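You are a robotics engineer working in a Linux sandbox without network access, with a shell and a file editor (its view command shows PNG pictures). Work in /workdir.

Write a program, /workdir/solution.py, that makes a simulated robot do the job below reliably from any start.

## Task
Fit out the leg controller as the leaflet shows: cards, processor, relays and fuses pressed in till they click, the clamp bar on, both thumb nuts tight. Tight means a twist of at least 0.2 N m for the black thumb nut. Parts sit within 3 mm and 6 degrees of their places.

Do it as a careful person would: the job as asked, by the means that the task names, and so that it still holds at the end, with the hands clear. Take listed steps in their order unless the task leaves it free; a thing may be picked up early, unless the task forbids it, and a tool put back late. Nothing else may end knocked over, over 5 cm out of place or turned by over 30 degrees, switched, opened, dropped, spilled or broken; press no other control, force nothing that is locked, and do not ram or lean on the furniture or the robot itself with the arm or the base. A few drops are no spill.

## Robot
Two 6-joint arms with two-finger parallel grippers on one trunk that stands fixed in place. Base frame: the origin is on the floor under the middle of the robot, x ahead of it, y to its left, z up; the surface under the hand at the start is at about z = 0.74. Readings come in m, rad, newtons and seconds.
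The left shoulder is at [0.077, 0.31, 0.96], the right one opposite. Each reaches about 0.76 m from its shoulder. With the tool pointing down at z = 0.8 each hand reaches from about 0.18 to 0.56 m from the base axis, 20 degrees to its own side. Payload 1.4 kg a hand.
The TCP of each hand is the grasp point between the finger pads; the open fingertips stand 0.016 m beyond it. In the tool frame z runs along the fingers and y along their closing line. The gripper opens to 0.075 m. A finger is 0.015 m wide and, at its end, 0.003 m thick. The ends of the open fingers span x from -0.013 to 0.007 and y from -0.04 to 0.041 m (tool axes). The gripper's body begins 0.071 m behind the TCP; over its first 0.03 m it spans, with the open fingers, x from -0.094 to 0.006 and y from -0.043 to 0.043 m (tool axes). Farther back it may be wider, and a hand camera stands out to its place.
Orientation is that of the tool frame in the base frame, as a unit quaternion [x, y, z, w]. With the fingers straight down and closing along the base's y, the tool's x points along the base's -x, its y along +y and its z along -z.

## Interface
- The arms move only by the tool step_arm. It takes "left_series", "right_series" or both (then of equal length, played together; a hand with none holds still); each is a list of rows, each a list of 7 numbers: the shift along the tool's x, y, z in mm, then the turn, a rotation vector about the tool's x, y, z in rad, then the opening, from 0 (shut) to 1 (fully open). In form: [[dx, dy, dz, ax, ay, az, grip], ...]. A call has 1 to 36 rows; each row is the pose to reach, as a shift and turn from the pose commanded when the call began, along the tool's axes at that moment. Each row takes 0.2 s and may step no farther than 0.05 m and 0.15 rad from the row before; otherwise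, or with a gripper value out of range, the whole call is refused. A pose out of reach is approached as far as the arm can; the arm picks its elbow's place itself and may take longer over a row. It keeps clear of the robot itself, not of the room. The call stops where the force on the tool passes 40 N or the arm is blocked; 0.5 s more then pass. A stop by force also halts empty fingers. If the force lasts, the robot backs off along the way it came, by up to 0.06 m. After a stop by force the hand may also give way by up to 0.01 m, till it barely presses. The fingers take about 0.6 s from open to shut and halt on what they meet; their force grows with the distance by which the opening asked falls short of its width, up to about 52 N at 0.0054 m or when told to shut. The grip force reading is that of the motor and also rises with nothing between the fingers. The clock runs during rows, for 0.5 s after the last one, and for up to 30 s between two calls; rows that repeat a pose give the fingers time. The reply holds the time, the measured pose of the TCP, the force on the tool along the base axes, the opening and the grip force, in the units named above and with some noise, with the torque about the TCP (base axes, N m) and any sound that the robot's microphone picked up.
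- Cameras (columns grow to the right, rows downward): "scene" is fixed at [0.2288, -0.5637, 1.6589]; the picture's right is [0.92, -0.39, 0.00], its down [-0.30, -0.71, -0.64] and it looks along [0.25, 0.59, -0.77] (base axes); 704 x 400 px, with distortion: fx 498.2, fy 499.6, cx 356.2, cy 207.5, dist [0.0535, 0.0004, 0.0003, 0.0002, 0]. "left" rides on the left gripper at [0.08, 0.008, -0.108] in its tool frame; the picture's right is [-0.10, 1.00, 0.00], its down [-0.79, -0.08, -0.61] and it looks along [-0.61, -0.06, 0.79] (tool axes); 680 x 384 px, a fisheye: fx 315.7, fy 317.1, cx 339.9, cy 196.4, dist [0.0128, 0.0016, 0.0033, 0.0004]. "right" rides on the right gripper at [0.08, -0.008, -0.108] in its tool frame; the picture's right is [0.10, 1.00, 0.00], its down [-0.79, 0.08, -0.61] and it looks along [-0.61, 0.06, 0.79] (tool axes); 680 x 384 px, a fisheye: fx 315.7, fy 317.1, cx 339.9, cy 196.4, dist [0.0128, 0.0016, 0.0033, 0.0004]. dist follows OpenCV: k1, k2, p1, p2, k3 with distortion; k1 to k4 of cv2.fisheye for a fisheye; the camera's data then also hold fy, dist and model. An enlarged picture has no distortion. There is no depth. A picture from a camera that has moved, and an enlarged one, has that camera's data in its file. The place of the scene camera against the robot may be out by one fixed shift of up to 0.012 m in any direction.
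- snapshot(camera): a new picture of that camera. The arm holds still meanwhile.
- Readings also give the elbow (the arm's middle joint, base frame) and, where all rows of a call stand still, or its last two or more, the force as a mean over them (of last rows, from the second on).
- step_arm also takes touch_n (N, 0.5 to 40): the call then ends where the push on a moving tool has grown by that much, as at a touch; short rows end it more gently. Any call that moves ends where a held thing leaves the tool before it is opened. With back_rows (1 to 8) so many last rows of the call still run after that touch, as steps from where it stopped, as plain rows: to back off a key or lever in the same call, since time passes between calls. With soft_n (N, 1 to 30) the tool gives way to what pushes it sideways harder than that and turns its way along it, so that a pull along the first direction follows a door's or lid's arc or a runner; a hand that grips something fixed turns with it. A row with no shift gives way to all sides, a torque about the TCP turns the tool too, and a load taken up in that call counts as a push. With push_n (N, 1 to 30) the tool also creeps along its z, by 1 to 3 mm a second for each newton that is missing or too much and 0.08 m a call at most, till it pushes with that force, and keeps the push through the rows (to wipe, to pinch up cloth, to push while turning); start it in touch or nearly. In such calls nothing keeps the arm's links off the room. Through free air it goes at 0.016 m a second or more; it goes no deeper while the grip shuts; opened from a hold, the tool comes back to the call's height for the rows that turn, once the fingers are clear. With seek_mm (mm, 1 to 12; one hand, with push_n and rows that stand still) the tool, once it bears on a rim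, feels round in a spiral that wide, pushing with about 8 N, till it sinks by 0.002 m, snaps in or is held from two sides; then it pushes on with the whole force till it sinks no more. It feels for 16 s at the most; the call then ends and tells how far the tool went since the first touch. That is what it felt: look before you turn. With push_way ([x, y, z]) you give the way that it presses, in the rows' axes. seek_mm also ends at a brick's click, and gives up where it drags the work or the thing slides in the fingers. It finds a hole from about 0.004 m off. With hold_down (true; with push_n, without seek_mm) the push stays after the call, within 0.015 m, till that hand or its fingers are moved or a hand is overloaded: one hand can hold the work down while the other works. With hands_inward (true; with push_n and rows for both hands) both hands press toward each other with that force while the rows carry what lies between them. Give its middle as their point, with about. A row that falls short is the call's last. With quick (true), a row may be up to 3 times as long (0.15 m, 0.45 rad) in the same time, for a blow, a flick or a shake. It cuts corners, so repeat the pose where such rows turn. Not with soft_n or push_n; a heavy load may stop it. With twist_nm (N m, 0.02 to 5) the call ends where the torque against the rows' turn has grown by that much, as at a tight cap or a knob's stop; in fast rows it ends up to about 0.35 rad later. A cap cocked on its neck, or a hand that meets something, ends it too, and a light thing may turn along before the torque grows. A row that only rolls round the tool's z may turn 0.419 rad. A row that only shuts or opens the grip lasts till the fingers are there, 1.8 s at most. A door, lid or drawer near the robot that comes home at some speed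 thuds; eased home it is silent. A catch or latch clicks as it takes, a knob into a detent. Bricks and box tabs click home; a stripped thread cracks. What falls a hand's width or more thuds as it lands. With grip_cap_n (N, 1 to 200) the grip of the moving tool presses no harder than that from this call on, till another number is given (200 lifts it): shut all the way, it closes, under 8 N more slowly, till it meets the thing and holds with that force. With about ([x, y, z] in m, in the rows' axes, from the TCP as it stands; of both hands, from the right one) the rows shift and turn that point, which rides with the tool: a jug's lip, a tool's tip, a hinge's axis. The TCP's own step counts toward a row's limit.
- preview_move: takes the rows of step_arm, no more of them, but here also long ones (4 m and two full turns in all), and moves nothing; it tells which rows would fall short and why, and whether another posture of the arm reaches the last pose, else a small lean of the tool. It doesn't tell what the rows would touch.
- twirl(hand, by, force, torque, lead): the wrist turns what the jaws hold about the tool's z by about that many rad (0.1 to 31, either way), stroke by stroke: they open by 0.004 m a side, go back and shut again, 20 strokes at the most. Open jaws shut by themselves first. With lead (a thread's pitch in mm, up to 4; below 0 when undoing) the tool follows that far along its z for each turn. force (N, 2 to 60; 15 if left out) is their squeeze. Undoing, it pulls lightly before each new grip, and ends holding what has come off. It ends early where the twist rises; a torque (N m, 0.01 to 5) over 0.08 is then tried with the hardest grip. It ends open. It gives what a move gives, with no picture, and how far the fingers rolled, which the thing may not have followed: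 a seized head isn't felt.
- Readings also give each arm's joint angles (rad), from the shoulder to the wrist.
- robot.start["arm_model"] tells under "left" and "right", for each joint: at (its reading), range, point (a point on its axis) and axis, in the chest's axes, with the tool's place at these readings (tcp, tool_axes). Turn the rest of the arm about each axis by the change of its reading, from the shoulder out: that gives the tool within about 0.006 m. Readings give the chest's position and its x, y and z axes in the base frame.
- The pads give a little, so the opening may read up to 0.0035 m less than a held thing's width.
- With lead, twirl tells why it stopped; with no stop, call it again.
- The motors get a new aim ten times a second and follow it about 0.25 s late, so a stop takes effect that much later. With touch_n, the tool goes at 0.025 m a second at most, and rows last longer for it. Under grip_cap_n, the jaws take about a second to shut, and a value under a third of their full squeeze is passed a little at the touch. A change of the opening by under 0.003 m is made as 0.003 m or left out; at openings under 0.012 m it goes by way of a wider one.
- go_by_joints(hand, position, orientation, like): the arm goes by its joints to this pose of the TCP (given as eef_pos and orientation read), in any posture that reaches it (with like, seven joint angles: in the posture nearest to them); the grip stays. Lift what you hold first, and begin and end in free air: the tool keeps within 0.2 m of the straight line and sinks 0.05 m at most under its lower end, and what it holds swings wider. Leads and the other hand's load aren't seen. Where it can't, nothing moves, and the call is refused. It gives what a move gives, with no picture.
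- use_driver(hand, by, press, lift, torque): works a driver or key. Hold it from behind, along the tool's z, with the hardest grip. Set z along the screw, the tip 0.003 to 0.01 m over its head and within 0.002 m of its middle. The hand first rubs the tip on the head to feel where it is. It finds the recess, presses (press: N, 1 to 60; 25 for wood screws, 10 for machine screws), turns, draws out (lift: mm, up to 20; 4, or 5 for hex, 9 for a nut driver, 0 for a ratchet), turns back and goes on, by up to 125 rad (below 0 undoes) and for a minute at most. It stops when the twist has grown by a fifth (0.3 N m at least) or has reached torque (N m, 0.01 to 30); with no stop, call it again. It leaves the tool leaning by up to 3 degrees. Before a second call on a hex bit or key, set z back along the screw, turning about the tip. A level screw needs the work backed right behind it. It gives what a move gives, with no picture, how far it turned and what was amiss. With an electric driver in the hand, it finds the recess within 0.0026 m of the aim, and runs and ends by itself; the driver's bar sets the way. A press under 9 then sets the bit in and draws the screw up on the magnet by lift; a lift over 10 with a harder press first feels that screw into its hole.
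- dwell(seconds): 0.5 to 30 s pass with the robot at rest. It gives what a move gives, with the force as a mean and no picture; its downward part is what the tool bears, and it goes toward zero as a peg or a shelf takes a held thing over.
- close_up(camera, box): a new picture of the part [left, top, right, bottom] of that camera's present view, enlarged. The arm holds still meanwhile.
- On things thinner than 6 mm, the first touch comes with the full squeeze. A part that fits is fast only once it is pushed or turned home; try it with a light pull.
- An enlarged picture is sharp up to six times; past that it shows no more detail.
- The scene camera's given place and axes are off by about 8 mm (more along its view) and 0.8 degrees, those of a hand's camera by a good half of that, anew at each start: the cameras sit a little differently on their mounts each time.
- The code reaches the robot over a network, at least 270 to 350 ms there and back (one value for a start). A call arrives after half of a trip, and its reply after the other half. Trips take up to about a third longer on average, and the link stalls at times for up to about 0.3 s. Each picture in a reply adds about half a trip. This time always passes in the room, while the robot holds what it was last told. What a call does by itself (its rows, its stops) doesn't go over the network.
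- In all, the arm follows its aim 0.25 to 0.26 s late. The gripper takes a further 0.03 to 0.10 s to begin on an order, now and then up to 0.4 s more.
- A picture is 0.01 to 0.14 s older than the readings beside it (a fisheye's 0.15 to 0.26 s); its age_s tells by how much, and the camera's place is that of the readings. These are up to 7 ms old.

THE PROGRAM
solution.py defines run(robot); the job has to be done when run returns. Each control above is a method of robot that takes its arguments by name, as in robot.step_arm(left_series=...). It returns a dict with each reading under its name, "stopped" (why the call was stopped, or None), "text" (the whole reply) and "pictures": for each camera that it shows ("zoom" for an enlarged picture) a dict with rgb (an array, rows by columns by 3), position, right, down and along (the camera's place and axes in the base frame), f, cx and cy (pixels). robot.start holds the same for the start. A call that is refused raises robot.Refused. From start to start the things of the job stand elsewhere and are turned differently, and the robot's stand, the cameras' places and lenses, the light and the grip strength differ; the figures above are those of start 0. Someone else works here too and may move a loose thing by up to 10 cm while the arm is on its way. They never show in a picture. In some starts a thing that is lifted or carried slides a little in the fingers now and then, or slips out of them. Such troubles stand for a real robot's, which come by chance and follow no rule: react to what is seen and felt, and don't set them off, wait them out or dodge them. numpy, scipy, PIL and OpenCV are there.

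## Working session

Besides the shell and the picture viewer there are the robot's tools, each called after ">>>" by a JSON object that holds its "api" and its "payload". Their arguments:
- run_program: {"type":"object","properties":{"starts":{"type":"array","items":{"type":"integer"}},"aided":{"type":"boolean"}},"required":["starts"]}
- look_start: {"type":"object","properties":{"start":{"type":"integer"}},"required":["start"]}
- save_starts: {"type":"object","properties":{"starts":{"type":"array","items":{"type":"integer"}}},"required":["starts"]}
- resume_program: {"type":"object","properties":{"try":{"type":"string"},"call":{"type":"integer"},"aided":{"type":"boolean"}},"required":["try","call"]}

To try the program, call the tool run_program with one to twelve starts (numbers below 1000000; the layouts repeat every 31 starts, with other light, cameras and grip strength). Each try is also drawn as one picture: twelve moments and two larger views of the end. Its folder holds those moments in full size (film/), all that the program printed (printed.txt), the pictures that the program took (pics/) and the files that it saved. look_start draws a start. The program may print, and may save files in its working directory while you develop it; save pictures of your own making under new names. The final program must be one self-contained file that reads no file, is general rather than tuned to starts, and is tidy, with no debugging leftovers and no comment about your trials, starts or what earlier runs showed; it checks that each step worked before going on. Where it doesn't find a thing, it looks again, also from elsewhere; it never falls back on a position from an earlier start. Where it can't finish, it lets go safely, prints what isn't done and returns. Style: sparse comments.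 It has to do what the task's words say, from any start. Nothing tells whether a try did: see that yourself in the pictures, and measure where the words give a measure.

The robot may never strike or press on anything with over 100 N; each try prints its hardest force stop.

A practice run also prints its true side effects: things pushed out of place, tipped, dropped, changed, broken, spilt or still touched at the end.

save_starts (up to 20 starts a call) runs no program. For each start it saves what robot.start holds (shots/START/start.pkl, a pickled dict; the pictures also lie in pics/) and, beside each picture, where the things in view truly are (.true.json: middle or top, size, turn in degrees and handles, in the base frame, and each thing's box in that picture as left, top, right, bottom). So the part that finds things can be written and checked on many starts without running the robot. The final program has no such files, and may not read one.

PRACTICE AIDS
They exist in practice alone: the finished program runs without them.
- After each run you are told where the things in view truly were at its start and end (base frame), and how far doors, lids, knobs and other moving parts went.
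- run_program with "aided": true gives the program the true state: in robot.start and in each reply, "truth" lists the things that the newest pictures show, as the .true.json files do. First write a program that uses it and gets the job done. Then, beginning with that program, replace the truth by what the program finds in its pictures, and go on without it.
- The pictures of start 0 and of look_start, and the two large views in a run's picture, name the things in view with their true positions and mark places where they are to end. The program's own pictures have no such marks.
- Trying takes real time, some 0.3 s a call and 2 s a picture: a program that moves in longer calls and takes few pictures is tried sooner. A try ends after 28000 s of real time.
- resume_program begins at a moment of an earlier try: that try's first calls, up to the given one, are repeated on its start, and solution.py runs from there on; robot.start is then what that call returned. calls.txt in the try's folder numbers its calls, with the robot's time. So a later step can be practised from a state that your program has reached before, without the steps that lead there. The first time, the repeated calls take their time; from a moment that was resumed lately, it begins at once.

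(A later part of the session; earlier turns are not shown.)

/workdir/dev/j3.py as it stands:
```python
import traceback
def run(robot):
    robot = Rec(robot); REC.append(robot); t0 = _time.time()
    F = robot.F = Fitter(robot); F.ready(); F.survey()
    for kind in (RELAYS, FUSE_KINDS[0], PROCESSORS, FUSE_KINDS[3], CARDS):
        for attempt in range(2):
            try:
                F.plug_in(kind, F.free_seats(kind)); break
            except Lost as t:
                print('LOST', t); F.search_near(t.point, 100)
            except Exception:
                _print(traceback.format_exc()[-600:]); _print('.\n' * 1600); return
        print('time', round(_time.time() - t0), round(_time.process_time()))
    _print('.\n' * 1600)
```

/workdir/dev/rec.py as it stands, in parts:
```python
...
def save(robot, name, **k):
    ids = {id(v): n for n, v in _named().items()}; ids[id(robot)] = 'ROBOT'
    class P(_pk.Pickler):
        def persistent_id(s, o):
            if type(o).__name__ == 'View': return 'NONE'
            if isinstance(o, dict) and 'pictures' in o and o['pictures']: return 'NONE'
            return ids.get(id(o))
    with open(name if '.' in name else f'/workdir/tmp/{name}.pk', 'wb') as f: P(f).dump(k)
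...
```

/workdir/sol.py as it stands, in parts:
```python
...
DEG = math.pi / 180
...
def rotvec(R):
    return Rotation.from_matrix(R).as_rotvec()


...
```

>>> {"api": "run_program", "payload": {"starts": [0,9,14,20], "aided": true}}

```text
start 0: the program ran to its end; ended at 511 s after 262 calls; force stops 0; side effects: ctl fuse red is still touched; picture: runs/022_start0/film.png
truly, at the start (base frame, m): leg controller chassis middle [0.47, 0.054, 0.785], turned 34.0 degrees; orange clamp bar middle [0.538, 0.33, 0.763], turned -90.0 degrees; purple motor card middle [0.472, 0.412, 0.775], turned -90.0 degrees; purple motor card middle [0.472, 0.356, 0.775], turned -90.0 degrees; purple motor card middle [0.503, 0.297, 0.765], turned 102.0 degrees; purple motor card middle [0.433, 0.219, 0.756], turned 62.0 degrees; yellow blade fuse middle [0.637, -0.267, 0.756], turned 0.0 degrees; green blade fuse middle [0.447, -0.171, 0.755], turned 55.0 degrees; orange blade fuse middle [0.599, -0.318, 0.755], turned 21.0 degrees; red blade fuse middle [0.508, -0.223, 0.755], turned 148.0 degrees; blue power relay middle [0.409, -0.282, 0.751], turned 71.0 degrees; blue power relay middle [0.43, -0.372, 0.751], turned -57.0 degrees; red processor module middle [0.556, -0.156, 0.764], turned -90.0 degrees; black thumb nut middle [0.646, 0.341, 0.747], turned -87.0 degrees; black thumb nut middle [0.582, 0.403, 0.758], turned 71.0 degrees; motor card board middle [0.53, 0.33, 0.753], turned -90.0 degrees
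truly, at the end (base frame, m): leg controller chassis middle [0.47, 0.054, 0.785], turned 34.0 degrees; orange clamp bar middle [0.538, 0.33, 0.763], turned -90.0 degrees; purple motor card middle [0.472, 0.412, 0.775], turned -90.0 degrees; purple motor card middle [0.472, 0.356, 0.775], turned -90.0 degrees; purple motor card middle [0.503, 0.297, 0.765], turned 102.0 degrees; purple motor card middle [0.433, 0.219, 0.756], turned 62.0 degrees; yellow blade fuse middle [0.637, -0.267, 0.756], turned 0.0 degrees; green blade fuse middle [0.447, -0.171, 0.755], turned 56.0 degrees; orange blade fuse middle [0.599, -0.318, 0.755], turned 21.0 degrees; red blade fuse middle [0.469, 0.01, 0.801], turned 37.0 degrees; blue power relay middle [0.409, -0.282, 0.751], turned 71.0 degrees; blue power relay middle [0.543, 0.057, 0.781], turned 34.0 degrees; red processor module middle [0.556, -0.156, 0.764], turned -90.0 degrees; black thumb nut middle [0.646, 0.341, 0.747], turned -87.0 degrees; black thumb nut middle [0.582, 0.403, 0.758], turned 71.0 degrees; fuse and relay board middle [0.53, -0.228, 0.753], turned -90.0 degrees

.
.
.
.
.
.
.
.
.
.
.
.
.
.
.
.
.
.
.
.
.
.
.
.
.
.
.
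.
.
.
.
.
.
.
.
.
.
.
.
.
.
.
.
.
.
.
.
.
.
.
.
.
.
.
.
.
.
.
.
.
.
.
.
.
.
.
.
.
.
.
.
.
.
.
.
.
.
.
.
.
.
.
.
.
.
.
.
.
.
.
.
.
.
.
.
.
.
.
.
.
.
.
.
.
.
.
.
.
.
.
.
.
.
.
.
.
.
.
.
.
.
.
.
.
.
.
.
.
.
.
.
.
.
.
.
.
.
.
.
.
.
.
.
.
.
.
.
.
.
.
.
.
.
.
.
.
.
.
.
.
.
.
.
.
.
.
.
.
.
.
.
.
.
.
.
.
.
.
.
.
.
.
.
.
.
.
.
.
.
.
.
.
.
.
.
.
.
.
.
.
.
.
.
.
.
.
.
.
.
.
.
.
.
.
.
.
.
.
.
.
.
.
.
.
.
.
.
.
.
.
.
.
.
.
.
.
.
.
.
.
.
.
.
.
.
.
.
.
.
.
.
.
.
.
.
.
.
.
.
.
.
.
.
.
.
.
.
.
.
.
.
.
.
.
.
.
.
.
.
.
.
.
.
.
.
.
.
.
.
.
.
.
.
.
.
.
.
.
.
.
.
.
.
.
.
.
.
.
.
.
.
.
.
.
.
.
.
.
.
.
.
.
.
.
.
.
.
.
.
.
.
.
.
.
.
.
.
.
.
.
.
.
.
.
.
.
.
.
.
.
.
.
.
.
.
.
.
.
.
.
.
.
.
.
.
.
.
.
.
.
.
.
.
.
.
.
.
.
.
.
.
.
.
.
.
.
.
.
.
.
.
.
.
.
.
.
.
.
.
.
.
.
.
.
.
.
.
.
.
.
.
.
.
.
.
.
.
.
.
.
.
.
.
.
.
.
.
.
.
.
.
.
.
.
.
.
.
.
.
.
.
.
.
.
.
.
.
.
.
.
.
.
.
.
.
.
.
.
.
.
.
.
.
.
.
.
.
.
.
.
.
.
.
.
.
.
.
.
.
.
.
.
.
.
.
.
.
.
.
.
.
.
.
.
.
.
.
.
.
.
.
.
.
.
.
.
.
.
.
.
.
.
.
.
.
.
.
.
.
.
.
.
.
.
.
.
.
.
.
.
.
.
.
.
.
.
.
.
.
.
.
.
.
.
.
.
.
.
.
.
.
.
.
.
.
.
.
.
.
.
.
.
.
.
.
.
.
.
.
.
.
.
.
.
.
.
.
.
.
.
.
.
.
.
.
.
.
.
.
.
.
.
.
.
.
.
.
.
.
.
.
.
.
.
.
.
.
.
.
.
.
.
.
.
.
.
.
.
.
.
.
.
.
.
.
.
.
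.
.
.
.
.
.
.
.
.
.
.
.
.
.
.
.
.
.
.
.
.
.
.
.
.
.
.
.
.
.
.
.
.
.
.
.
.
.
.
.
.
.
.
.
.
.
.
.
.
.
.
.
.
.
.
.
.
.
.
.
.
.
.
.
.
.
.
.
.
.
.
.
.
.
.
.
.
.
.
.
.
.
.
.
.
.
.
.
.
.
.
.
.
.
.
.
.
.
.
.
.
.
.
.
.
.
.
.
.
.
.
.
.
.
.
.
.
.
.
.
.
.
.
.
.
.
.
.
.
.
.
.
.
.
.
.
.
.
.
.
.
.
.
.
.
.
.
.
.
.
.
.
.
.
.
.
.
.
.
.
.
.
.
.
.
.
.
.
.
.
.
.
.
.
.
.
.
.
.
.
.
.
.
.
.
.
.
.
.
.
.
.
.
.
.
.
.
.
.
.
.
.
.
.
.
.
.
.
.
.
.
.
.
.
.
.
.
.
.
.
.
.
.
.
.
.
.
.
.
.
.
.
.
.
.
.
.
.
.
.
.
.
.
.
.
.
.
.
.
.
.
.
.
.
.
.
.
.
.
.
.
.
.
.
.
.
.
.
.
.
.
.
.
.
.
.
.
.
.
.
.
.
.
.
.
.
.
.
.
.
.
.
.
.
.
.
.
.
.
.
.
.
.
.
.
.
.
.
.
.
.
.
.
.
.
.
.
.
.
.
.
.
.
.
.
.
.
.
.
.
.
.
.
.
.
.
.
.
.
.
.
.
.
.
.
.
.
.
.
.
.
.
.
.
.
.
.
.
.
.
.
.
.
.
.
.
.
.
.
.
.
.
.
.
.
.
.
.
.
.
.
.
.
.
.
.
.
.
.
.
.
.
.
.
.
.
.
.
.
.
.
.
.
.
.
.
.
.
.
.
.
.
.
.
.
.
.
.
.
.
.
.
.
.
.
.
.
.
.
.
.
.
.
.
.
.
.
.
.
.
.
.
.
.
.
.
.
.
.
.
.
.
.
.
.
.
.
.
.
.
.
.
.
.
.
.
.
.
.
.
.
.
.
.
.
.
.
.
.
.
.
.
.
.
.
.
.
.
.
.
.
.
.
.
.
.
.
.
.
.
.
.
.
.
.
.
.
.
.
.
.
.
.
.
.
.
.
.
.
.
.
.
.
.
.
.
.
.
.
.
.
.
.
.
.
.
.
.
.
.
.
.
.
.
.
.
.
.
.
.
.
.
.
.
.
.
.
.
.
.
.
.
.
.
.
.
.
.
.
.
.
.
.
.
.
.
.
.
.
.
.
.
.
.
.
.
.
.
.
.
.
.
.
.
.
.
.
.
.
.
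.
.
.
.
.
.
.
.
.
.
.
.
.
.
.
.
.
.
.
.
.
.

start 9: the program ran to its end; ended at 336 s after 171 calls; force stops 0; side effects: ctl relay is still touched; picture: runs/022_start9/film.png
truly, at the start (base frame, m): leg controller chassis middle [0.52, 0.05, 0.785], turned -90.0 degrees; orange clamp bar middle [0.554, 0.328, 0.763], turned -89.0 degrees; purple motor card middle [0.487, 0.409, 0.775], turned -89.0 degrees; purple motor card middle [0.488, 0.353, 0.775], turned -89.0 degrees; purple motor card middle [0.489, 0.297, 0.775], turned -89.0 degrees; purple motor card middle [0.49, 0.241, 0.775], turned -89.0 degrees; yellow blade fuse middle [0.451, -0.292, 0.755], turned -77.0 degrees; green blade fuse middle [0.483, -0.093, 0.75], turned 93.0 degrees; orange blade fuse middle [0.48, -0.379, 0.744], turned -85.0 degrees; red blade fuse middle [0.462, -0.232, 0.755], turned -27.0 degrees; blue power relay middle [0.507, -0.312, 0.762], turned 175.0 degrees; blue power relay middle [0.561, -0.369, 0.755], turned -102.0 degrees; red processor module middle [0.533, -0.202, 0.765], turned -170.0 degrees; black thumb nut middle [0.601, 0.418, 0.758], turned -11.0 degrees; black thumb nut middle [0.595, 0.32, 0.758], turned -176.0 degrees; motor card board middle [0.546, 0.328, 0.753], turned -89.0 degrees
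truly, at the end (base frame, m): leg controller chassis middle [0.52, 0.05, 0.785], turned -90.0 degrees; orange clamp bar middle [0.554, 0.328, 0.763], turned -89.0 degrees; purple motor card middle [0.487, 0.409, 0.775], turned -89.0 degrees; purple motor card middle [0.488, 0.353, 0.775], turned -89.0 degrees; purple motor card middle [0.489, 0.297, 0.775], turned -89.0 degrees; purple motor card middle [0.49, 0.241, 0.775], turned -89.0 degrees; yellow blade fuse middle [0.451, -0.292, 0.755], turned -77.0 degrees; green blade fuse middle [0.483, -0.093, 0.75], turned 93.0 degrees; orange blade fuse middle [0.48, -0.379, 0.744], turned -85.0 degrees; red blade fuse middle [0.462, -0.232, 0.755], turned -27.0 degrees; blue power relay middle [0.478, -0.014, 0.812], turned -90.0 degrees; blue power relay middle [0.561, -0.369, 0.755], turned -102.0 degrees; red processor module middle [0.533, -0.202, 0.765], turned -170.0 degrees; black thumb nut middle [0.601, 0.418, 0.758], turned -11.0 degrees; black thumb nut middle [0.595, 0.32, 0.758], turned -176.0 degrees; fuse and relay board middle [0.53, -0.23, 0.753], turned -90.0 degrees

.
.
.
.
.
.
.
.
.
.
.
.
.
.
.
.
.
.
.
.
.
.
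.
.
.
.
.
.
.
.
.
.
.
.
.
.
.
.
.
.
.
.
.
.
.
.
.
.
.
.
.
.
.
.
.
.
.
.
.
.
.
.
.
.
.
.
.
.
.
.
.
.
.
.
.
.
.
.
.
.
.
.
.
.
.
.
.
.
.
.
.
.
.
.
.
.
.
.
.
.
.
.
.
.
.
.
.
.
.
.
.
.
.
.
.
.
.
.
.
.
.
.
.
.
.
.
.
.
.
.
.
.
.
.
.
.
.
.
.
.
.
.
.
.
.
.
.
.
.
.
.
.
.
.
.
.
.
.
.
.
.
.
.
.
.
.
.
.
.
.
.
.
.
.
.
.
.
.
.
.
.
.
.
.
.
.
.
.
.
.
.
.
.
.
.
.
.
.
.
.
.
.
.
.
.
.
.
.
.
.
.
.
.
.
.
.
.
.
.
.
.
.
.
.
.
.
.
.
.
.
.
.
.
.
.
.
.
.
.
.
.
.
.
.
.
.
.
.
.
.
.
.
.
.
.
.
.
.
.
.
.
.
.
.
.
.
.
.
.
.
.
.
.
.
.
.
.
.
.
.
.
.
.
.
.
.
.
.
.
.
.
.
.
.
.
.
.
.
.
.
.
.
.
.
.
.
.
.
.
.
.
.
.
.
.
.
.
.
.
.
.
.
.
.
.
.
.
.
.
.
.
.
.
.
.
.
.
.
.
.
.
.
.
.
.
.
.
.
.
.
.
.
.
.
.
.
.
.
.
.
.
.
.
.
.
.
.
.
.
.
.
.
.
.
.
.
.
.
.
.
.
.
.
.
.
.
.
.
.
.
.
.
.
.
.
.
.
.
.
.
.
.
.
.
.
.
.
.
.
.
.
.
.
.
.
.
.
.
.
.
.
.
.
.
.
.
.
.
.
.
.
.
.
.
.
.
.
.
.
.
.
.
.
.
.
.
.
.
.
.
.
.
.
.
.
.
.
.
.
.
.
.
.
.
.
.
.
.
.
.
.
.
.
.
.
.
.
.
.
.
.
.
.
.
.
.
.
.
.
.
.
.
.
.
.
.
.
.
.
.
.
.
.
.
.
.
.
.
.
.
.
.
.
.
.
.
.
.
.
.
.
.
.
.
.
.
.
.
.
.
.
.
.
.
.
.
.
.
.
.
.
.
.
.
.
.
.
.
.
.
.
.
.
.
.
.
.
.
.
.
.
.
.
.
.
.
.
.
.
.
.
.
.
.
.
.
.
.
.
.
.
.
.
.
.
.
.
.
.
.
.
.
.
.
.
.
.
.
.
.
.
.
.
.
.
.
.
.
.
.
.
.
.
.
.
.
.
.
.
.
.
.
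.
.
.
.
.
.
.
.
.
.
.
.
.
.
.
.
.
.
.
.
.
.
.
.
.
.
.
.
.
.
.
.
.
.
.
.
.
.
.
.
.
.
.
.
.
.
.
.
.
.
.
.
.
.
.
.
.
.
.
.
.
.
.
.
.
.
.
.
.
.
.
.
.
.
.
.
.
.
.
.
.
.
.
.
.
.
.
.
.
.
.
.
.
.
.
.
.
.
.
.
.
.
.
.
.
.
.
.
.
.
.
.
.
.
.
.
.
.
.
.
.
.
.
.
.
.
.
.
.
.
.
.
.
.
.
.
.
.
.
.
.
.
.
.
.
.
.
.
.
.
.
.
.
.
.
.
.
.
.
.
.
.
.
.
.
.
.
.
.
.
.
.
.
.
.
.
.
.
.
.
.
.
.
.
.
.
.
.
.
.
.
.
.
.
.
.
.
.
.
.
.
.
.
.
.
.
.
.
.
.
.
.
.
.
.
.
.
.
.
.
.
.
.
.
.
.
.
.
.
.
.
.
.
.
.
.
.
.
.
.
.
.
.
.
.
.
.
.
.
.
.
.
.
.
.
.
.
.
.
.
.
.
.
.
.
.
.
.
.
.
.
.
.
.
.
.
.
.
.
.
.
.
.
.
.
.
.
.
.
.
.
.
.
.
.
.
.
.
.
.
.
.
.
.
.
.
.
.
.
.
.
.
.
.
.
.
.
.
.
.
.
.
.
.
.
.
.
.
.
.
.
.
.
.
.
.
.
.
.
.
.
.
.
.
.
.
.
.
.
.
.
.
.
.
.
.
.
.
.
.
.
.
.
.
.
.
.
.
.
.
.
.
.
.
.
.
.
.
.
.
.
.
.
.
.
.
.
.
.
.
.
.
.
.
.
.
.
.
.
.
.
.
.
.
.
.
.
.
.
.
.
.
.
.
.
.
.
.
.
.
.
.
.
.
.
.
.
.
.
.
.
.
.
.
.
.
.
.
.
.
.
.
.
.
.
.
.
.
.
.
.
.
.
.
.
.
.
.
.
.
.
.
.
.
.
.
.
.
.
.
.
.
.
.
.
.
.
.
.
.
.
.
.
.
.
.
.
.
.
.
.
.
.
.
.
.
.
.
.
.
.
.
.
.
.
.
.
.
.
.
.
.
.
.
.
.
.
.
.
.
.
.
.
.
.
.
.
.
.
.
.
.
.
.
.
.
.
.
.
.
.
.
.
.
.
.
.
.
.
.
.
.
.
.
.
.
.
.
.
.
.
.
.
.
.
.
.
.
.
.
.
.
.
.
.
.
.
.
.
.
.
.
.
.
.
.
.
.
.
.
.
.
.
.
.
.
.
.
.
.
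.
.
.
.
.
.
.
.
.
.
.
.
.
.
.
.
.
.
.
.
.
.
.
.
.
.
.

start 14: the program ran to its end; ended at 128 s after 57 calls; force stops 0; side effects: ctl relay is still touched; picture: runs/022_start14/film.png
truly, at the start (base frame, m): leg controller chassis middle [0.518, 0.067, 0.785], turned -1.0 degrees; orange clamp bar middle [0.545, 0.345, 0.763], turned -79.0 degrees; purple motor card middle [0.465, 0.413, 0.775], turned -79.0 degrees; purple motor card middle [0.476, 0.358, 0.775], turned -79.0 degrees; purple motor card middle [0.46, 0.321, 0.763], turned -79.0 degrees; purple motor card middle [0.503, 0.214, 0.756], turned 174.0 degrees; yellow blade fuse middle [0.518, -0.28, 0.755], turned 28.0 degrees; green blade fuse middle [0.48, -0.065, 0.744], turned -105.0 degrees; orange blade fuse middle [0.745, -0.345, 0.744], turned -167.0 degrees; red blade fuse middle [0.484, -0.179, 0.755], turned -8.0 degrees; blue power relay middle [0.573, -0.206, 0.762], turned 150.0 degrees; blue power relay middle [0.401, -0.209, 0.754], turned 170.0 degrees; red processor module middle [0.522, -0.097, 0.76], turned 23.0 degrees; black thumb nut middle [0.45, 0.448, 0.758], turned -66.0 degrees; black thumb nut middle [0.63, 0.226, 0.751], turned 162.0 degrees; motor card board middle [0.537, 0.344, 0.753], turned -79.0 degrees
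truly, at the end (base frame, m): leg controller chassis middle [0.518, 0.067, 0.785], turned -1.0 degrees; orange clamp bar middle [0.545, 0.345, 0.763], turned -79.0 degrees; purple motor card middle [0.465, 0.413, 0.775], turned -79.0 degrees; purple motor card middle [0.476, 0.358, 0.775], turned -79.0 degrees; purple motor card middle [0.46, 0.321, 0.763], turned -79.0 degrees; purple motor card middle [0.503, 0.214, 0.756], turned 174.0 degrees; yellow blade fuse middle [0.518, -0.28, 0.755], turned 28.0 degrees; green blade fuse middle [0.48, -0.065, 0.744], turned -105.0 degrees; orange blade fuse middle [0.745, -0.345, 0.744], turned -167.0 degrees; red blade fuse middle [0.484, -0.179, 0.755], turned -8.0 degrees; blue power relay middle [0.328, -0.074, 0.813], turned -81.0 degrees; blue power relay middle [0.401, -0.209, 0.754], turned 170.0 degrees; red processor module middle [0.522, -0.097, 0.76], turned 23.0 degrees; black thumb nut middle [0.45, 0.448, 0.758], turned -66.0 degrees; black thumb nut middle [0.63, 0.226, 0.751], turned 162.0 degrees; fuse and relay board middle [0.53, -0.23, 0.753], turned -90.0 degrees

.
.
.
.
.
.
.
.
.
.
.
.
.
.
.
.
.
.
.
.
.
.
.
.
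.
.
.
.
.
.
.
.
.
.
.
.
.
.
.
.
.
.
.
.
.
.
.
.
.
.
.
.
.
.
.
.
.
.
.
.
.
.
.
.
.
.
.
.
.
.
.
.
.
.
.
.
.
.
.
.
.
.
.
.
.
.
.
.
.
.
.
.
.
.
.
.
.
.
.
.
.
.
.
.
.
.
.
.
.
.
.
.
.
.
.
.
.
.
.
.
.
.
.
.
.
.
.
.
.
.
.
.
.
.
.
.
.
.
.
.
.
.
.
.
.
.
.
.
.
.
.
.
.
.
.
.
.
.
.
.
.
.
.
.
.
.
.
.
.
.
.
.
.
.
.
.
.
.
.
.
.
.
.
.
.
.
.
.
.
.
.
.
.
.
.
.
.
.
.
.
.
.
.
.
.
.
.
.
.
.
.
.
.
.
.
.
.
.
.
.
.
.
.
.
.
.
.
.
.
.
.
.
.
.
.
.
.
.
.
.
.
.
.
.
.
.
.
.
.
.
.
.
.
.
.
.
.
.
.
.
.
.
.
.
.
.
.
.
.
.
.
.
.
.
.
.
.
.
.
.
.
.
.
.
.
.
.
.
.
.
.
.
.
.
.
.
.
.
.
.
.
.
.
.
.
.
.
.
.
.
.
.
.
.
.
.
.
.
.
.
.
.
.
.
.
.
.
.
.
.
.
.
.
.
.
.
.
.
.
.
.
.
.
.
.
.
.
.
.
.
.
.
.
.
.
.
.
.
.
.
.
.
.
.
.
.
.
.
.
.
.
.
.
.
.
.
.
.
.
.
.
.
.
.
.
.
.
.
.
.
.
.
.
.
.
.
.
.
.
.
.
.
.
.
.
.
.
.
.
.
.
.
.
.
.
.
.
.
.
.
.
.
.
.
.
.
.
.
.
.
.
.
.
.
.
.
.
.
.
.
.
.
.
.
.
.
.
.
.
.
.
.
.
.
.
.
.
.
.
.
.
.
.
.
.
.
.
.
.
.
.
.
.
.
.
.
.
.
.
.
.
.
.
.
.
.
.
.
.
.
.
.
.
.
.
.
.
.
.
.
.
.
.
.
.
.
.
.
.
.
.
.
.
.
.
.
.
.
.
.
.
.
.
.
.
.
.
.
.
.
.
.
.
.
.
.
.
.
.
.
.
.
.
.
.
.
.
.
.
.
.
.
.
.
.
.
.
.
.
.
.
.
.
.
.
.
.
.
.
.
.
.
.
.
.
.
.
.
.
.
.
.
.
.
.
.
.
.
.
.
.
.
.
.
.
.
.
.
.
.
.
.
.
.
.
.
.
.
.
.
.
.
.
.
.
.
.
.
.
.
.
.
.
.
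.
.
.
.
.
.
.
.
.
.
.
.
.
.
.
.
.
.
.
.
.
.
.
.
.
.
.
.
.
.
.
.
.
.
.
.
.
.
.
.
.
.
.
.
.
.
.
.
.
.
.
.
.
.
.
.
.
.
.
.
.
.
.
.
.
.
.
.
.
.
.
.
.
.
.
.
.
.
.
.
.
.
.
.
.
.
.
.
.
.
.
.
.
.
.
.
.
.
.
.
.
.
.
.
.
.
.
.
.
.
.
.
.
.
.
.
.
.
.
.
.
.
.
.
.
.
.
.
.
.
.
.
.
.
.
.
.
.
.
.
.
.
.
.
.
.
.
.
.
.
.
.
.
.
.
.
.
.
.
.
.
.
.
.
.
.
.
.
.
.
.
.
.
.
.
.
.
.
.
.
.
.
.
.
.
.
.
.
.
.
.
.
.
.
.
.
.
.
.
.
.
.
.
.
.
.
.
.
.
.
.
.
.
.
.
.
.
.
.
.
.
.
.
.
.
.
.
.
.
.
.
.
.
.
.
.
.
.
.
.
.
.
.
.
.
.
.
.
.
.
.
.
.
.
.
.
.
.
.
.
.
.
.
.
.
.
.
.
.
.
.
.
.
.
.
.
.
.
.
.
.
.
.
.
.
.
.
.
.
.
.
.
.
.
.
.
.
.
.
.
.
.
.
.
.
.
.
.
.
.
.
.
.
.
.
.
.
.
.
.
.
.
.
.
.
.
.
.
.
.
.
.
.
.
.
.
.
.
.
.
.
.
.
.
.
.
.
.
.
.
.
.
.
.
.
.
.
.
.
.
.
.
.
.
.
.
.
.
.
.
.
.
.
.
.
.
.
.
.
.
.
.
.
.
.
.
.
.
.
.
.
.
.
.
.
.
.
.
.
.
.
.
.
.
.
.
.
.
.
.
.
.
.
.
.
.
.
.
.
.
.
.
.
.
.
.
.
.
.
.
.
.
.
.
.
.
.
.
.
.
.
.
.
.
.
.
.
.
.
.
.
.
.
.
.
.
.
.
.
.
.
.
.
.
.
.
.
.
.
.
.
.
.
.
.
.
.
.
.
.
.
.
.
.
.
.
.
.
.
.
.
.
.
.
.
.
.
.
.
.
.
.
.
.
.
.
.
.
.
.
.
.
.
.
.
.
.
.
.
.
.
.
.
.
.
.
.
.
.
.
.
.
.
.
.
.
.
.
.
.
.
.
.
.
.
.
.
.
.
.
.
.
.
.
.
.
.
.
.
.
.
.
.
.
.
.
.
.
.
.
.
.
.
.
.
.
.
.
.
.
.
.
.
.
.
.
.
.
.
.
.
.
.
.
.
.
.
.
.
.
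.
.
.
.
.
.
.
.
.
.
.
.
.
.
.
.
.
.
.
.
.
.
.
.
.

start 20: the program ran to its end; ended at 246 s after 122 calls; force stops 0; side effects: none; picture: runs/022_start20/film.png
truly, at the start (base frame, m): leg controller chassis middle [0.507, -0.076, 0.785], turned 170.0 degrees; orange clamp bar middle [0.551, 0.228, 0.763], turned -80.0 degrees; purple motor card middle [0.472, 0.297, 0.775], turned -80.0 degrees; purple motor card middle [0.482, 0.242, 0.775], turned -80.0 degrees; purple motor card middle [0.503, 0.211, 0.774], turned -49.0 degrees; purple motor card middle [0.5, 0.132, 0.775], turned -80.0 degrees; yellow blade fuse middle [0.563, -0.204, 0.755], turned 123.0 degrees; green blade fuse middle [0.513, -0.322, 0.755], turned 8.0 degrees; orange blade fuse middle [0.394, -0.236, 0.744], turned -177.0 degrees; red blade fuse middle [0.445, -0.266, 0.755], turned 84.0 degrees; blue power relay middle [0.437, -0.452, 0.762], turned -115.0 degrees; blue power relay middle [0.609, -0.472, 0.751], turned 10.0 degrees; red processor module middle [0.544, -0.249, 0.764], turned -88.0 degrees; black thumb nut middle [0.602, 0.277, 0.758], turned -27.0 degrees; black thumb nut middle [0.626, 0.119, 0.758], turned 171.0 degrees; fuse and relay board middle [0.522, -0.322, 0.753], turned -88.0 degrees
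truly, at the end (base frame, m): leg controller chassis middle [0.507, -0.076, 0.785], turned 170.0 degrees; orange clamp bar middle [0.551, 0.228, 0.763], turned -80.0 degrees; purple motor card middle [0.472, 0.297, 0.775], turned -80.0 degrees; purple motor card middle [0.482, 0.242, 0.775], turned -80.0 degrees; purple motor card middle [0.503, 0.211, 0.774], turned -49.0 degrees; purple motor card middle [0.5, 0.132, 0.775], turned -80.0 degrees; yellow blade fuse middle [0.563, -0.204, 0.755], turned 123.0 degrees; green blade fuse middle [0.513, -0.322, 0.755], turned 8.0 degrees; orange blade fuse middle [0.394, -0.236, 0.744], turned -177.0 degrees; red blade fuse middle [0.475, -0.266, 0.755], turned 87.0 degrees; blue power relay middle [0.452, -0.028, 0.781], turned -10.0 degrees; blue power relay middle [0.609, -0.472, 0.751], turned 10.0 degrees; red processor module middle [0.544, -0.249, 0.764], turned -88.0 degrees; black thumb nut middle [0.626, 0.119, 0.758], turned 171.0 degrees; fuse and relay board middle [0.522, -0.322, 0.753], turned -88.0 degrees; motor card board middle [0.543, 0.227, 0.753], turned -80.0 degrees

.
.
.
.
.
.
.
.
.
.
.
.
.
.
.
.
.
.
.
.
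.
.
.
.
.
.
.
.
.
.
.
.
.
.
.
.
.
.
.
.
.
.
.
.
.
.
.
.
.
.
.
.
.
.
.
.
.
.
.
.
.
.
.
.
.
.
.
.
.
.
.
.
.
.
.
.
.
.
.
.
.
.
.
.
.
.
.
.
.
.
.
.
.
.
.
.
.
.
.
.
.
.
.
.
.
.
.
.
.
.
.
.
.
.
.
.
.
.
.
.
.
.
.
.
.
.
.
.
.
.
.
.
.
.
.
.
.
.
.
.
.
.
.
.
.
.
.
.
.
.
.
.
.
.
.
.
.
.
.
.
.
.
.
.
.
.
.
.
.
.
.
.
.
.
.
.
.
.
.
.
.
.
.
.
.
.
.
.
.
.
.
.
.
.
.
.
.
.
.
.
.
.
.
.
.
.
.
.
.
.
.
.
.
.
.
.
.
.
.
.
.
.
.
.
.
.
.
.
.
.
.
.
.
.
.
.
.
.
.
.
.
.
.
.
.
.
.
.
.
.
.
.
.
.
.
.
.
.
.
.
.
.
.
.
.
.
.
.
.
.
.
.
.
.
.
.
.
.
.
.
.
.
.
.
.
.
.
.
.
.
.
.
.
.
.
.
.
.
.
.
.
.
.
.
.
.
.
.
.
.
.
.
.
.
.
.
.
.
.
.
.
.
.
.
.
.
.
.
.
.
.
.
.
.
.
.
.
.
.
.
.
.
.
.
.
.
.
.
.
.
.
.
.
.
.
.
.
.
.
.
.
.
.
.
.
.
.
.
.
.
.
.
.
.
.
.
.
.
.
.
.
.
.
.
.
.
.
.
.
.
.
.
.
.
.
.
.
.
.
.
.
.
.
.
.
.
.
.
.
.
.
.
.
.
.
.
.
.
.
.
.
.
.
.
.
.
.
.
.
.
.
.
.
.
.
.
.
.
.
.
.
.
.
.
.
.
.
.
.
.
.
.
.
.
.
.
.
.
.
.
.
.
.
.
.
.
.
.
.
.
.
.
.
.
.
.
.
.
.
.
.
.
.
.
.
.
.
.
.
.
.
.
.
.
.
.
.
.
.
.
.
.
.
.
.
.
.
.
.
.
.
.
.
.
.
.
.
.
.
.
.
.
.
.
.
.
.
.
.
.
.
.
.
.
.
.
.
.
.
.
.
.
.
.
.
.
.
.
.
.
.
.
.
.
.
.
.
.
.
.
.
.
.
.
.
.
.
.
.
.
.
.
.
.
.
.
.
.
.
.
.
.
.
.
.
.
.
.
.
.
.
.
.
.
.
.
.
.
.
.
.
.
.
.
.
.
.
.
.
.
.
.
.
.
.
.
.
.
.
.
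.
.
.
.
.
.
.
.
.
.
.
.
.
.
.
.
.
.
.
.
.
.
.
.
.
.
.
.
.
.
.
.
.
.
.
.
.
.
.
.
.
.
.
.
.
.
.
.
.
.
.
.
.
.
.
.
.
.
.
.
.
.
.
.
.
.
.
.
.
.
.
.
.
.
.
.
.
.
.
.
.
.
.
.
.
.
.
.
.
.
.
.
.
.
.
.
.
.
.
.
.
.
.
.
.
.
.
.
.
.
.
.
.
.
.
.
.
.
.
.
.
.
.
.
.
.
.
.
.
.
.
.
.
.
.
.
.
.
.
.
.
.
.
.
.
.
.
.
.
.
.
.
.
.
.
.
.
.
.
.
.
.
.
.
.
.
.
.
.
.
.
.
.
.
.
.
.
.
.
.
.
.
.
.
.
.
.
.
.
.
.
.
.
.
.
.
.
.
.
.
.
.
.
.
.
.
.
.
.
.
.
.
.
.
.
.
.
.
.
.
.
.
.
.
.
.
.
.
.
.
.
.
.
.
.
.
.
.
.
.
.
.
.
.
.
.
.
.
.
.
.
.
.
.
.
.
.
.
.
.
.
.
.
.
.
.
.
.
.
.
.
.
.
.
.
.
.
.
.
.
.
.
.
.
.
.
.
.
.
.
.
.
.
.
.
.
.
.
.
.
.
.
.
.
.
.
.
.
.
.
.
.
.
.
.
.
.
.
.
.
.
.
.
.
.
.
.
.
.
.
.
.
.
.
.
.
.
.
.
.
.
.
.
.
.
.
.
.
.
.
.
.
.
.
.
.
.
.
.
.
.
.
.
.
.
.
.
.
.
.
.
.
.
.
.
.
.
.
.
.
.
.
.
.
.
.
.
.
.
.
.
.
.
.
.
.
.
.
.
.
.
.
.
.
.
.
.
.
.
.
.
.
.
.
.
.
.
.
.
.
.
.
.
.
.
.
.
.
.
.
.
.
.
.
.
.
.
.
.
.
.
.
.
.
.
.
.
.
.
.
.
.
.
.
.
.
.
.
.
.
.
.
.
.
.
.
.
.
.
.
.
.
.
.
.
.
.
.
.
.
.
.
.
.
.
.
.
.
.
.
.
.
.
.
.
.
.
.
.
.
.
.
.
.
.
.
.
.
.
.
.
.
.
.
.
.
.
.
.
.
.
.
.
.
.
.
.
.
.
.
.
.
.
.
.
.
.
.
.
.
.
.
.
.
.
.
.
.
.
.
.
.
.
.
.
.
.
.
.
.
.
.
.
.
.
.
.
.
.
.
.
.
.
.
.
.
.
.
.
.
.
.
.
.
.
.
.
.
.
.
.
.
.
.
.
.
.
.
.
.
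.
.
.
.
.
.
.
.
.
.
.
.
.
.
.
.
.
.
.
.
.
.
.
.
.
.
.
.
.
```

```bash
cd /workdir; cat > dev/x.py <<'E'
DEBUG = True
def fmt(T): return f'{T[:3, 3].round(1)}r{(rotvec(T[:3, :3]) / DEG).round(1)}'.replace('  ', ' ').replace('[ ', '[')
_print = print
_DBG = []
def print(*a):
    if not _DBG: _DBG.append(open('dbg.txt', 'w') if 'runs/' in _os.getcwd() else __import__('sys').stdout)
    _print(f'{REC[0].n if REC else 0:4d}', *a, flush=True, file=_DBG[0])
REC = []
def point(robot, **k):
    save(robot, f'ck{robot.n}.pk', **k); print('CHECKPOINT', robot.n)
E
sed -i "s/; _print('.\\\\n' \* 1600)//; /^    _print('.\\\\n'/d; s/_print(traceback/print(traceback/" dev/j3.py; cat dev/j3.py | tail -8
f() { grep -v -e holder -e cand -e '^\.$' runs/022_start$1/printed.txt | cut -c1-150; }; f 9 | sed -n '1,75p'
```

```text
        for attempt in range(2):
            try:
                F.plug_in(kind, F.free_seats(kind)); break
            except Lost as t:
                print('LOST', t); F.search_near(t.point, 100)
            except Exception:
                print(traceback.format_exc()[-600:]); return
        print('time', round(_time.time() - t0), round(_time.process_time()))
  38     inspect relay 0.69 0.84 [499.8 -314.4 761.7]r[121.9 -10.1 121.8] 0 [ 0.1 -0.5  0.9]
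  38   plan relay 4.3 ('right', '[9.4 0. -6.8]r[90.  -0. -155.9]', np.float64(28.0), '[493.1 -313.1 771.1]r[12.9 149.5 -4.1]')
  40     sight 0.76 181 0.87 751 [0.5 0.3 0.3] 0.6
  41         glide 1 2 [ 1.  -1.3  4.9] [-0.3  2.  -2.2]
  42         glide 2 2 [-0.5  0.6  1.2] [ 0.3  1.1 -2.5]
  43     sight 0.74 167 0.84 724 [0.2 0.  0.2] 0.1
  44         glide 1 3 [1.5 0.6 0.9] [-1.6  0.9 -3.2]
  45         glide 2 3 [-0.5  1.  -0. ] [-0.7  0.4 -3. ]
  46         glide 3 3 [-1.1  1.4 -0.9] [ 0.3 -0.2 -2.1]
  47         glide 4 3 [-0.3  1.1 -0.7] [ 0.4 -0.8 -1.5]
  48         glide 5 3 [-0.2  0.6 -0.6] [ 0.6 -1.2 -1. ]
  49     shut 27.0 28.0
  52     hold 0.37 [0.8 -0. -0.3]r[-0.2 0.7 -0.2] 27.0
  52   bring right inf 3.8 ('[0. -4.3 26. ]r[-110.4 110.4  29.6]', '[355.2 59.4 803.8]r[-74.2 -6. -62. ]')
  52       way [25. -2.]
  54     hold 0.11 [0.1 0. -0.2]r[-0.1 -0.2 0.1] 27.0
  54     rehold 0.26 [-11.  -3.  23.2]r[-160.1  0.  -67.6]
  54   bring right inf 8.7 ('[-3. 0. -6.]r[0.  0. 180.]', '[471.5 -86.8 894.5]r[38.9 -102.5  94.6]')
  54       way [33. -1.]
  56     hold 0.68 [-0.1 0.3 0.4]r[-0.2 -0. -0.2] 27.0
  56       way [ 25.  16. -18.]
  58     sight 0.36 191 0.73 741 [ 4.4 -9.6  0.4] 7.3
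  59         glide 1 4 [-0.4  1.6 -7.2] [ 1.5 -1.9  3.8]
  60         glide 2 4 [-0.   0.1 -1.3] [ 1.  -1.9  3.8]
  61         glide 3 4 [-0.6  0.3  1.1] [ 1.4 -2.2  2.6]
  62         glide 4 4 [-0.1  0.1  3.2] [ 1.  -2.1 -0.3]
  63         glide 5 4 [ 0.7 -0.3  2.8] [ 0.3 -1.8 -2.4]
  64         glide 6 4 [ 0.1 -0.6 -0.2] [ 0.3 -1.3 -1.7]
  65     sight 0.24 165 0.66 691 [-0.2 -1.   0.1] 4.2
  65     sight 0.38 180 0.75 722 [-2.3  1.5 -2.9] 5.7
  66         glide 1 3 [ 3.6 -0.9  0.9] [-0.5 -1.3 -0.2]
  67         glide 2 3 [ 1.4 -0.   1.4] [-1.5 -1.9 -1.2]
  68         glide 3 3 [0.5 1.2 1.7] [-1.9 -3.1 -2.5]
  69         glide 4 3 [0.8 0.8 1.3] [-2.6 -3.6 -3.5]
  70         glide 5 3 [ 1.4 -0.1  1.1] [-3.9 -3.4 -4.3]
  71         glide 6 3 [ 1.4 -0.3  1. ] [-5.  -3.1 -5. ]
  72     shut 27.0 28.0
  77     hold 0.31 [5.3 0.1 -3.7]r[0.4 -29.6 -0.5] 27.0
  77   bring left inf 4.0 ('[0. -5.1 31.5]r[-119.3 119.3  15.7]', '[384.8 95.8 844.4]r[51.6 84.9 -89.7]')
  77       way [ 38.  15. -12.]
  80     hold 0.49 [7.1 -0.  4.3]r[-0.2 -16.  -0.1] 27.0
  80   bring left inf 4.0 ('[0. -5.1 31.5]r[-119.3 119.3  15.7]', '[348.9 100.5 816.2]r[45.8 77.4 -94.1]')
  82     hold 0.4 [0.8 -0.  0.3]r[-0. -1.5 -0. ] 27.0
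  84     sight 0.85 98 0.87 806 [1.1 1.3 0.8] 0.9
  85         glide 1 3 [-3.2 -1.8  1. ] [ 0.5  2.2 -0.4]
  86         glide 2 3 [-1.4 -0.9  0. ] [ 1.2  2.6 -0. ]
  87         glide 3 3 [0.2 1.4 2.7] [ 0.6  1.1 -2.7]
  88         glide 4 3 [-0.5  1.1 -0.9] [ 1.1  0.3 -1.3]
  89     sight 0.77 96 0.84 801 [-0.7 -0.6  0.2] 0.2
  90         glide 1 3 [ 1.1 -1.3  1.2] [-0.4  1.1 -1.3]
  91         glide 2 3 [-0.  -0.1 -0.2] [ 0.1  0.9 -0.7]
  92         glide 3 3 [ 0.3 -1.   0.6] [-0.2  1.8 -1.2]
  93         glide 4 3 [ 0.2 -0.2 -0.1] [-0.3  1.8 -0.9]
  94     shut 21.0 22.0
  99     hold 0.52 [-0.2 -0.5 0.6]r[1. 0.2 0.3] 21.0
  99   bring right 0.2 0.2 False
  99       way [58. 14. -3.]
 101     hold 0.37 [0.1 -0.1 0.1]r[0.3 -0.1 0. ] 21.0
 101     offset [-2.8 -1. 37.1]r[0.9 0.5 -0.1]
 102         glide 1 3 [-1.8 -0.2 -1.8] [ 2.3  0.3 -1.1]
 103         glide 2 3 [ 0.1 -0.7  0.6] [ 2.   1.  -1.9]
 104         glide 3 3 [1.9 1.3 2.1] [ 0.1 -0.5 -3.8]
 105         glide 4 3 [-0.4 -0.3 -3.3] [ 1.4 -0.2  0.2]
 106         glide 5 3 [-0.1 -0.1 -1.5] [1.2 0.2 1.1]
 107     hold 0.43 [-0.1 -0.1 0.1]r[-0.4 0.2 0.1] 21.0
 107     offset [0.7 -0.7 15. ]r[-0.5 0.  0. ]
 108         glide 1 2 [-0.2 -0.2  2.3] [ 1.2  0.5 -0.7]
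 109         glide 2 2 [ 1.3 -0.5  1.5] [ 0.5  0.3 -1.5]
 110         glide 3 2 [ 1.5 -0.4  0.2] [-0.4  0.3 -1.3]
 111         glide 4 2 [ 0.6 -1.1 -1.5] [-0.5  1.2  0.4]
 112     landed [1.3 -0.1 7.1]r[-0.2 -0.1 0. ] [0. 0.]
 114         glide 1 1 [ 0.7 -1.7  3.1] [0.9 2.7 2.5]
 115         glide 2 1 [2.3 0.6 5.2] [-1.4  1.8 -2.1]
 116         glide 3 1 [-0.4 -0.5 -1.6] [-0.5  2.4  0.5]
 117     hold 0.44 [0.  0.4 -0.2]r[1.2 -0.1 -0. ] 21.0
```

```bash
cd /workdir; ls; wc -l src/*; cat build.py; ls runs | tail -8; for s in 0 9 14 20; do echo "== $s"; grep -v -e '^\.$' runs/022_start$s/printed.txt | tail -8; done
```

```text
build.py
dev
mont.py
old
pics
runs
shots
sol.py
solution.py
src
start0
tmp
   159 src/10_geom.py
   141 src/20_model.py
   133 src/25_things.py
    64 src/27_kinds.py
   277 src/30_vision.py
   144 src/35_search.py
   298 src/40_arm.py
   149 src/45_space.py
   278 src/50_world.py
   231 src/55_grasps.py
   147 src/60_moves.py
   149 src/65_hands.py
   118 src/70_job.py
  2288 total
import sys,glob
def build(main=None,out='solution.py',only=None):
    s=''
    for f in sorted(glob.glob('/workdir/src/*.py')):
        s+=open(f).read().rstrip('\n')+'\n\n\n'
    s=s.rstrip('\n')+'\n'
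    open('/workdir/sol.py','w').write(s)
    if main:
        s+='\n\n'+open('/workdir/dev/rec.py').read()+'\n\n'+open('/workdir/dev/x.py').read()+'\n\n'+open(main).read()
    if out: open('/workdir/'+out,'w').write(s)
if __name__=='__main__':
    a=sys.argv[1] if len(sys.argv)>1 else 'lib'
    if a=='lib': build(None,None)
    elif a=='final': build()
    else: build(a)
021_start0
021_start14
021_start20
021_start9
022_start0
022_start14
022_start20
022_start9
== 0
  File "solution.py", line 2305, in plug_in
    self.enter(part, seat)
    ~~~~~~~~~~^^^^^^^^^^^^
  File "solution.py", line 2285, in enter
    raise Trouble(f'the {part.kind.name} does not find its slots')
<run_path>.Trouble: the red fuse does not find its slots


== 9
  File "solution.py", line 2305, in plug_in
    self.enter(part, seat)
    ~~~~~~~~~~^^^^^^^^^^^^
  File "solution.py", line 2285, in enter
    raise Trouble(f'the {part.kind.name} does not find its slots')
<run_path>.Trouble: the relay does not find its slots


== 14
  File "solution.py", line 2174, in hand_over
    self.check_hold(part)
    ~~~~~~~~~~~~~~~^^^^^^
  File "solution.py", line 2136, in check_hold
    raise Trouble(f'the {kind.name} does not show in the fingers')
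<run_path>.Trouble: the relay does not show in the fingers


== 20
             ~~~~~~~~~~~~~^^^^^^^^^^^^^^^^^^^^^^^^^^^^^^^^^^
  File "solution.py", line 2069, in close_in
    T = self.sight(part, T, self.look(arm, (T @ grasp.T)[:3, 3], radius), error)
  File "solution.py", line 2064, in sight
    raise Trouble(f'the {part.kind.name} does not show as expected')
<run_path>.Trouble: the red fuse does not show as expected
```

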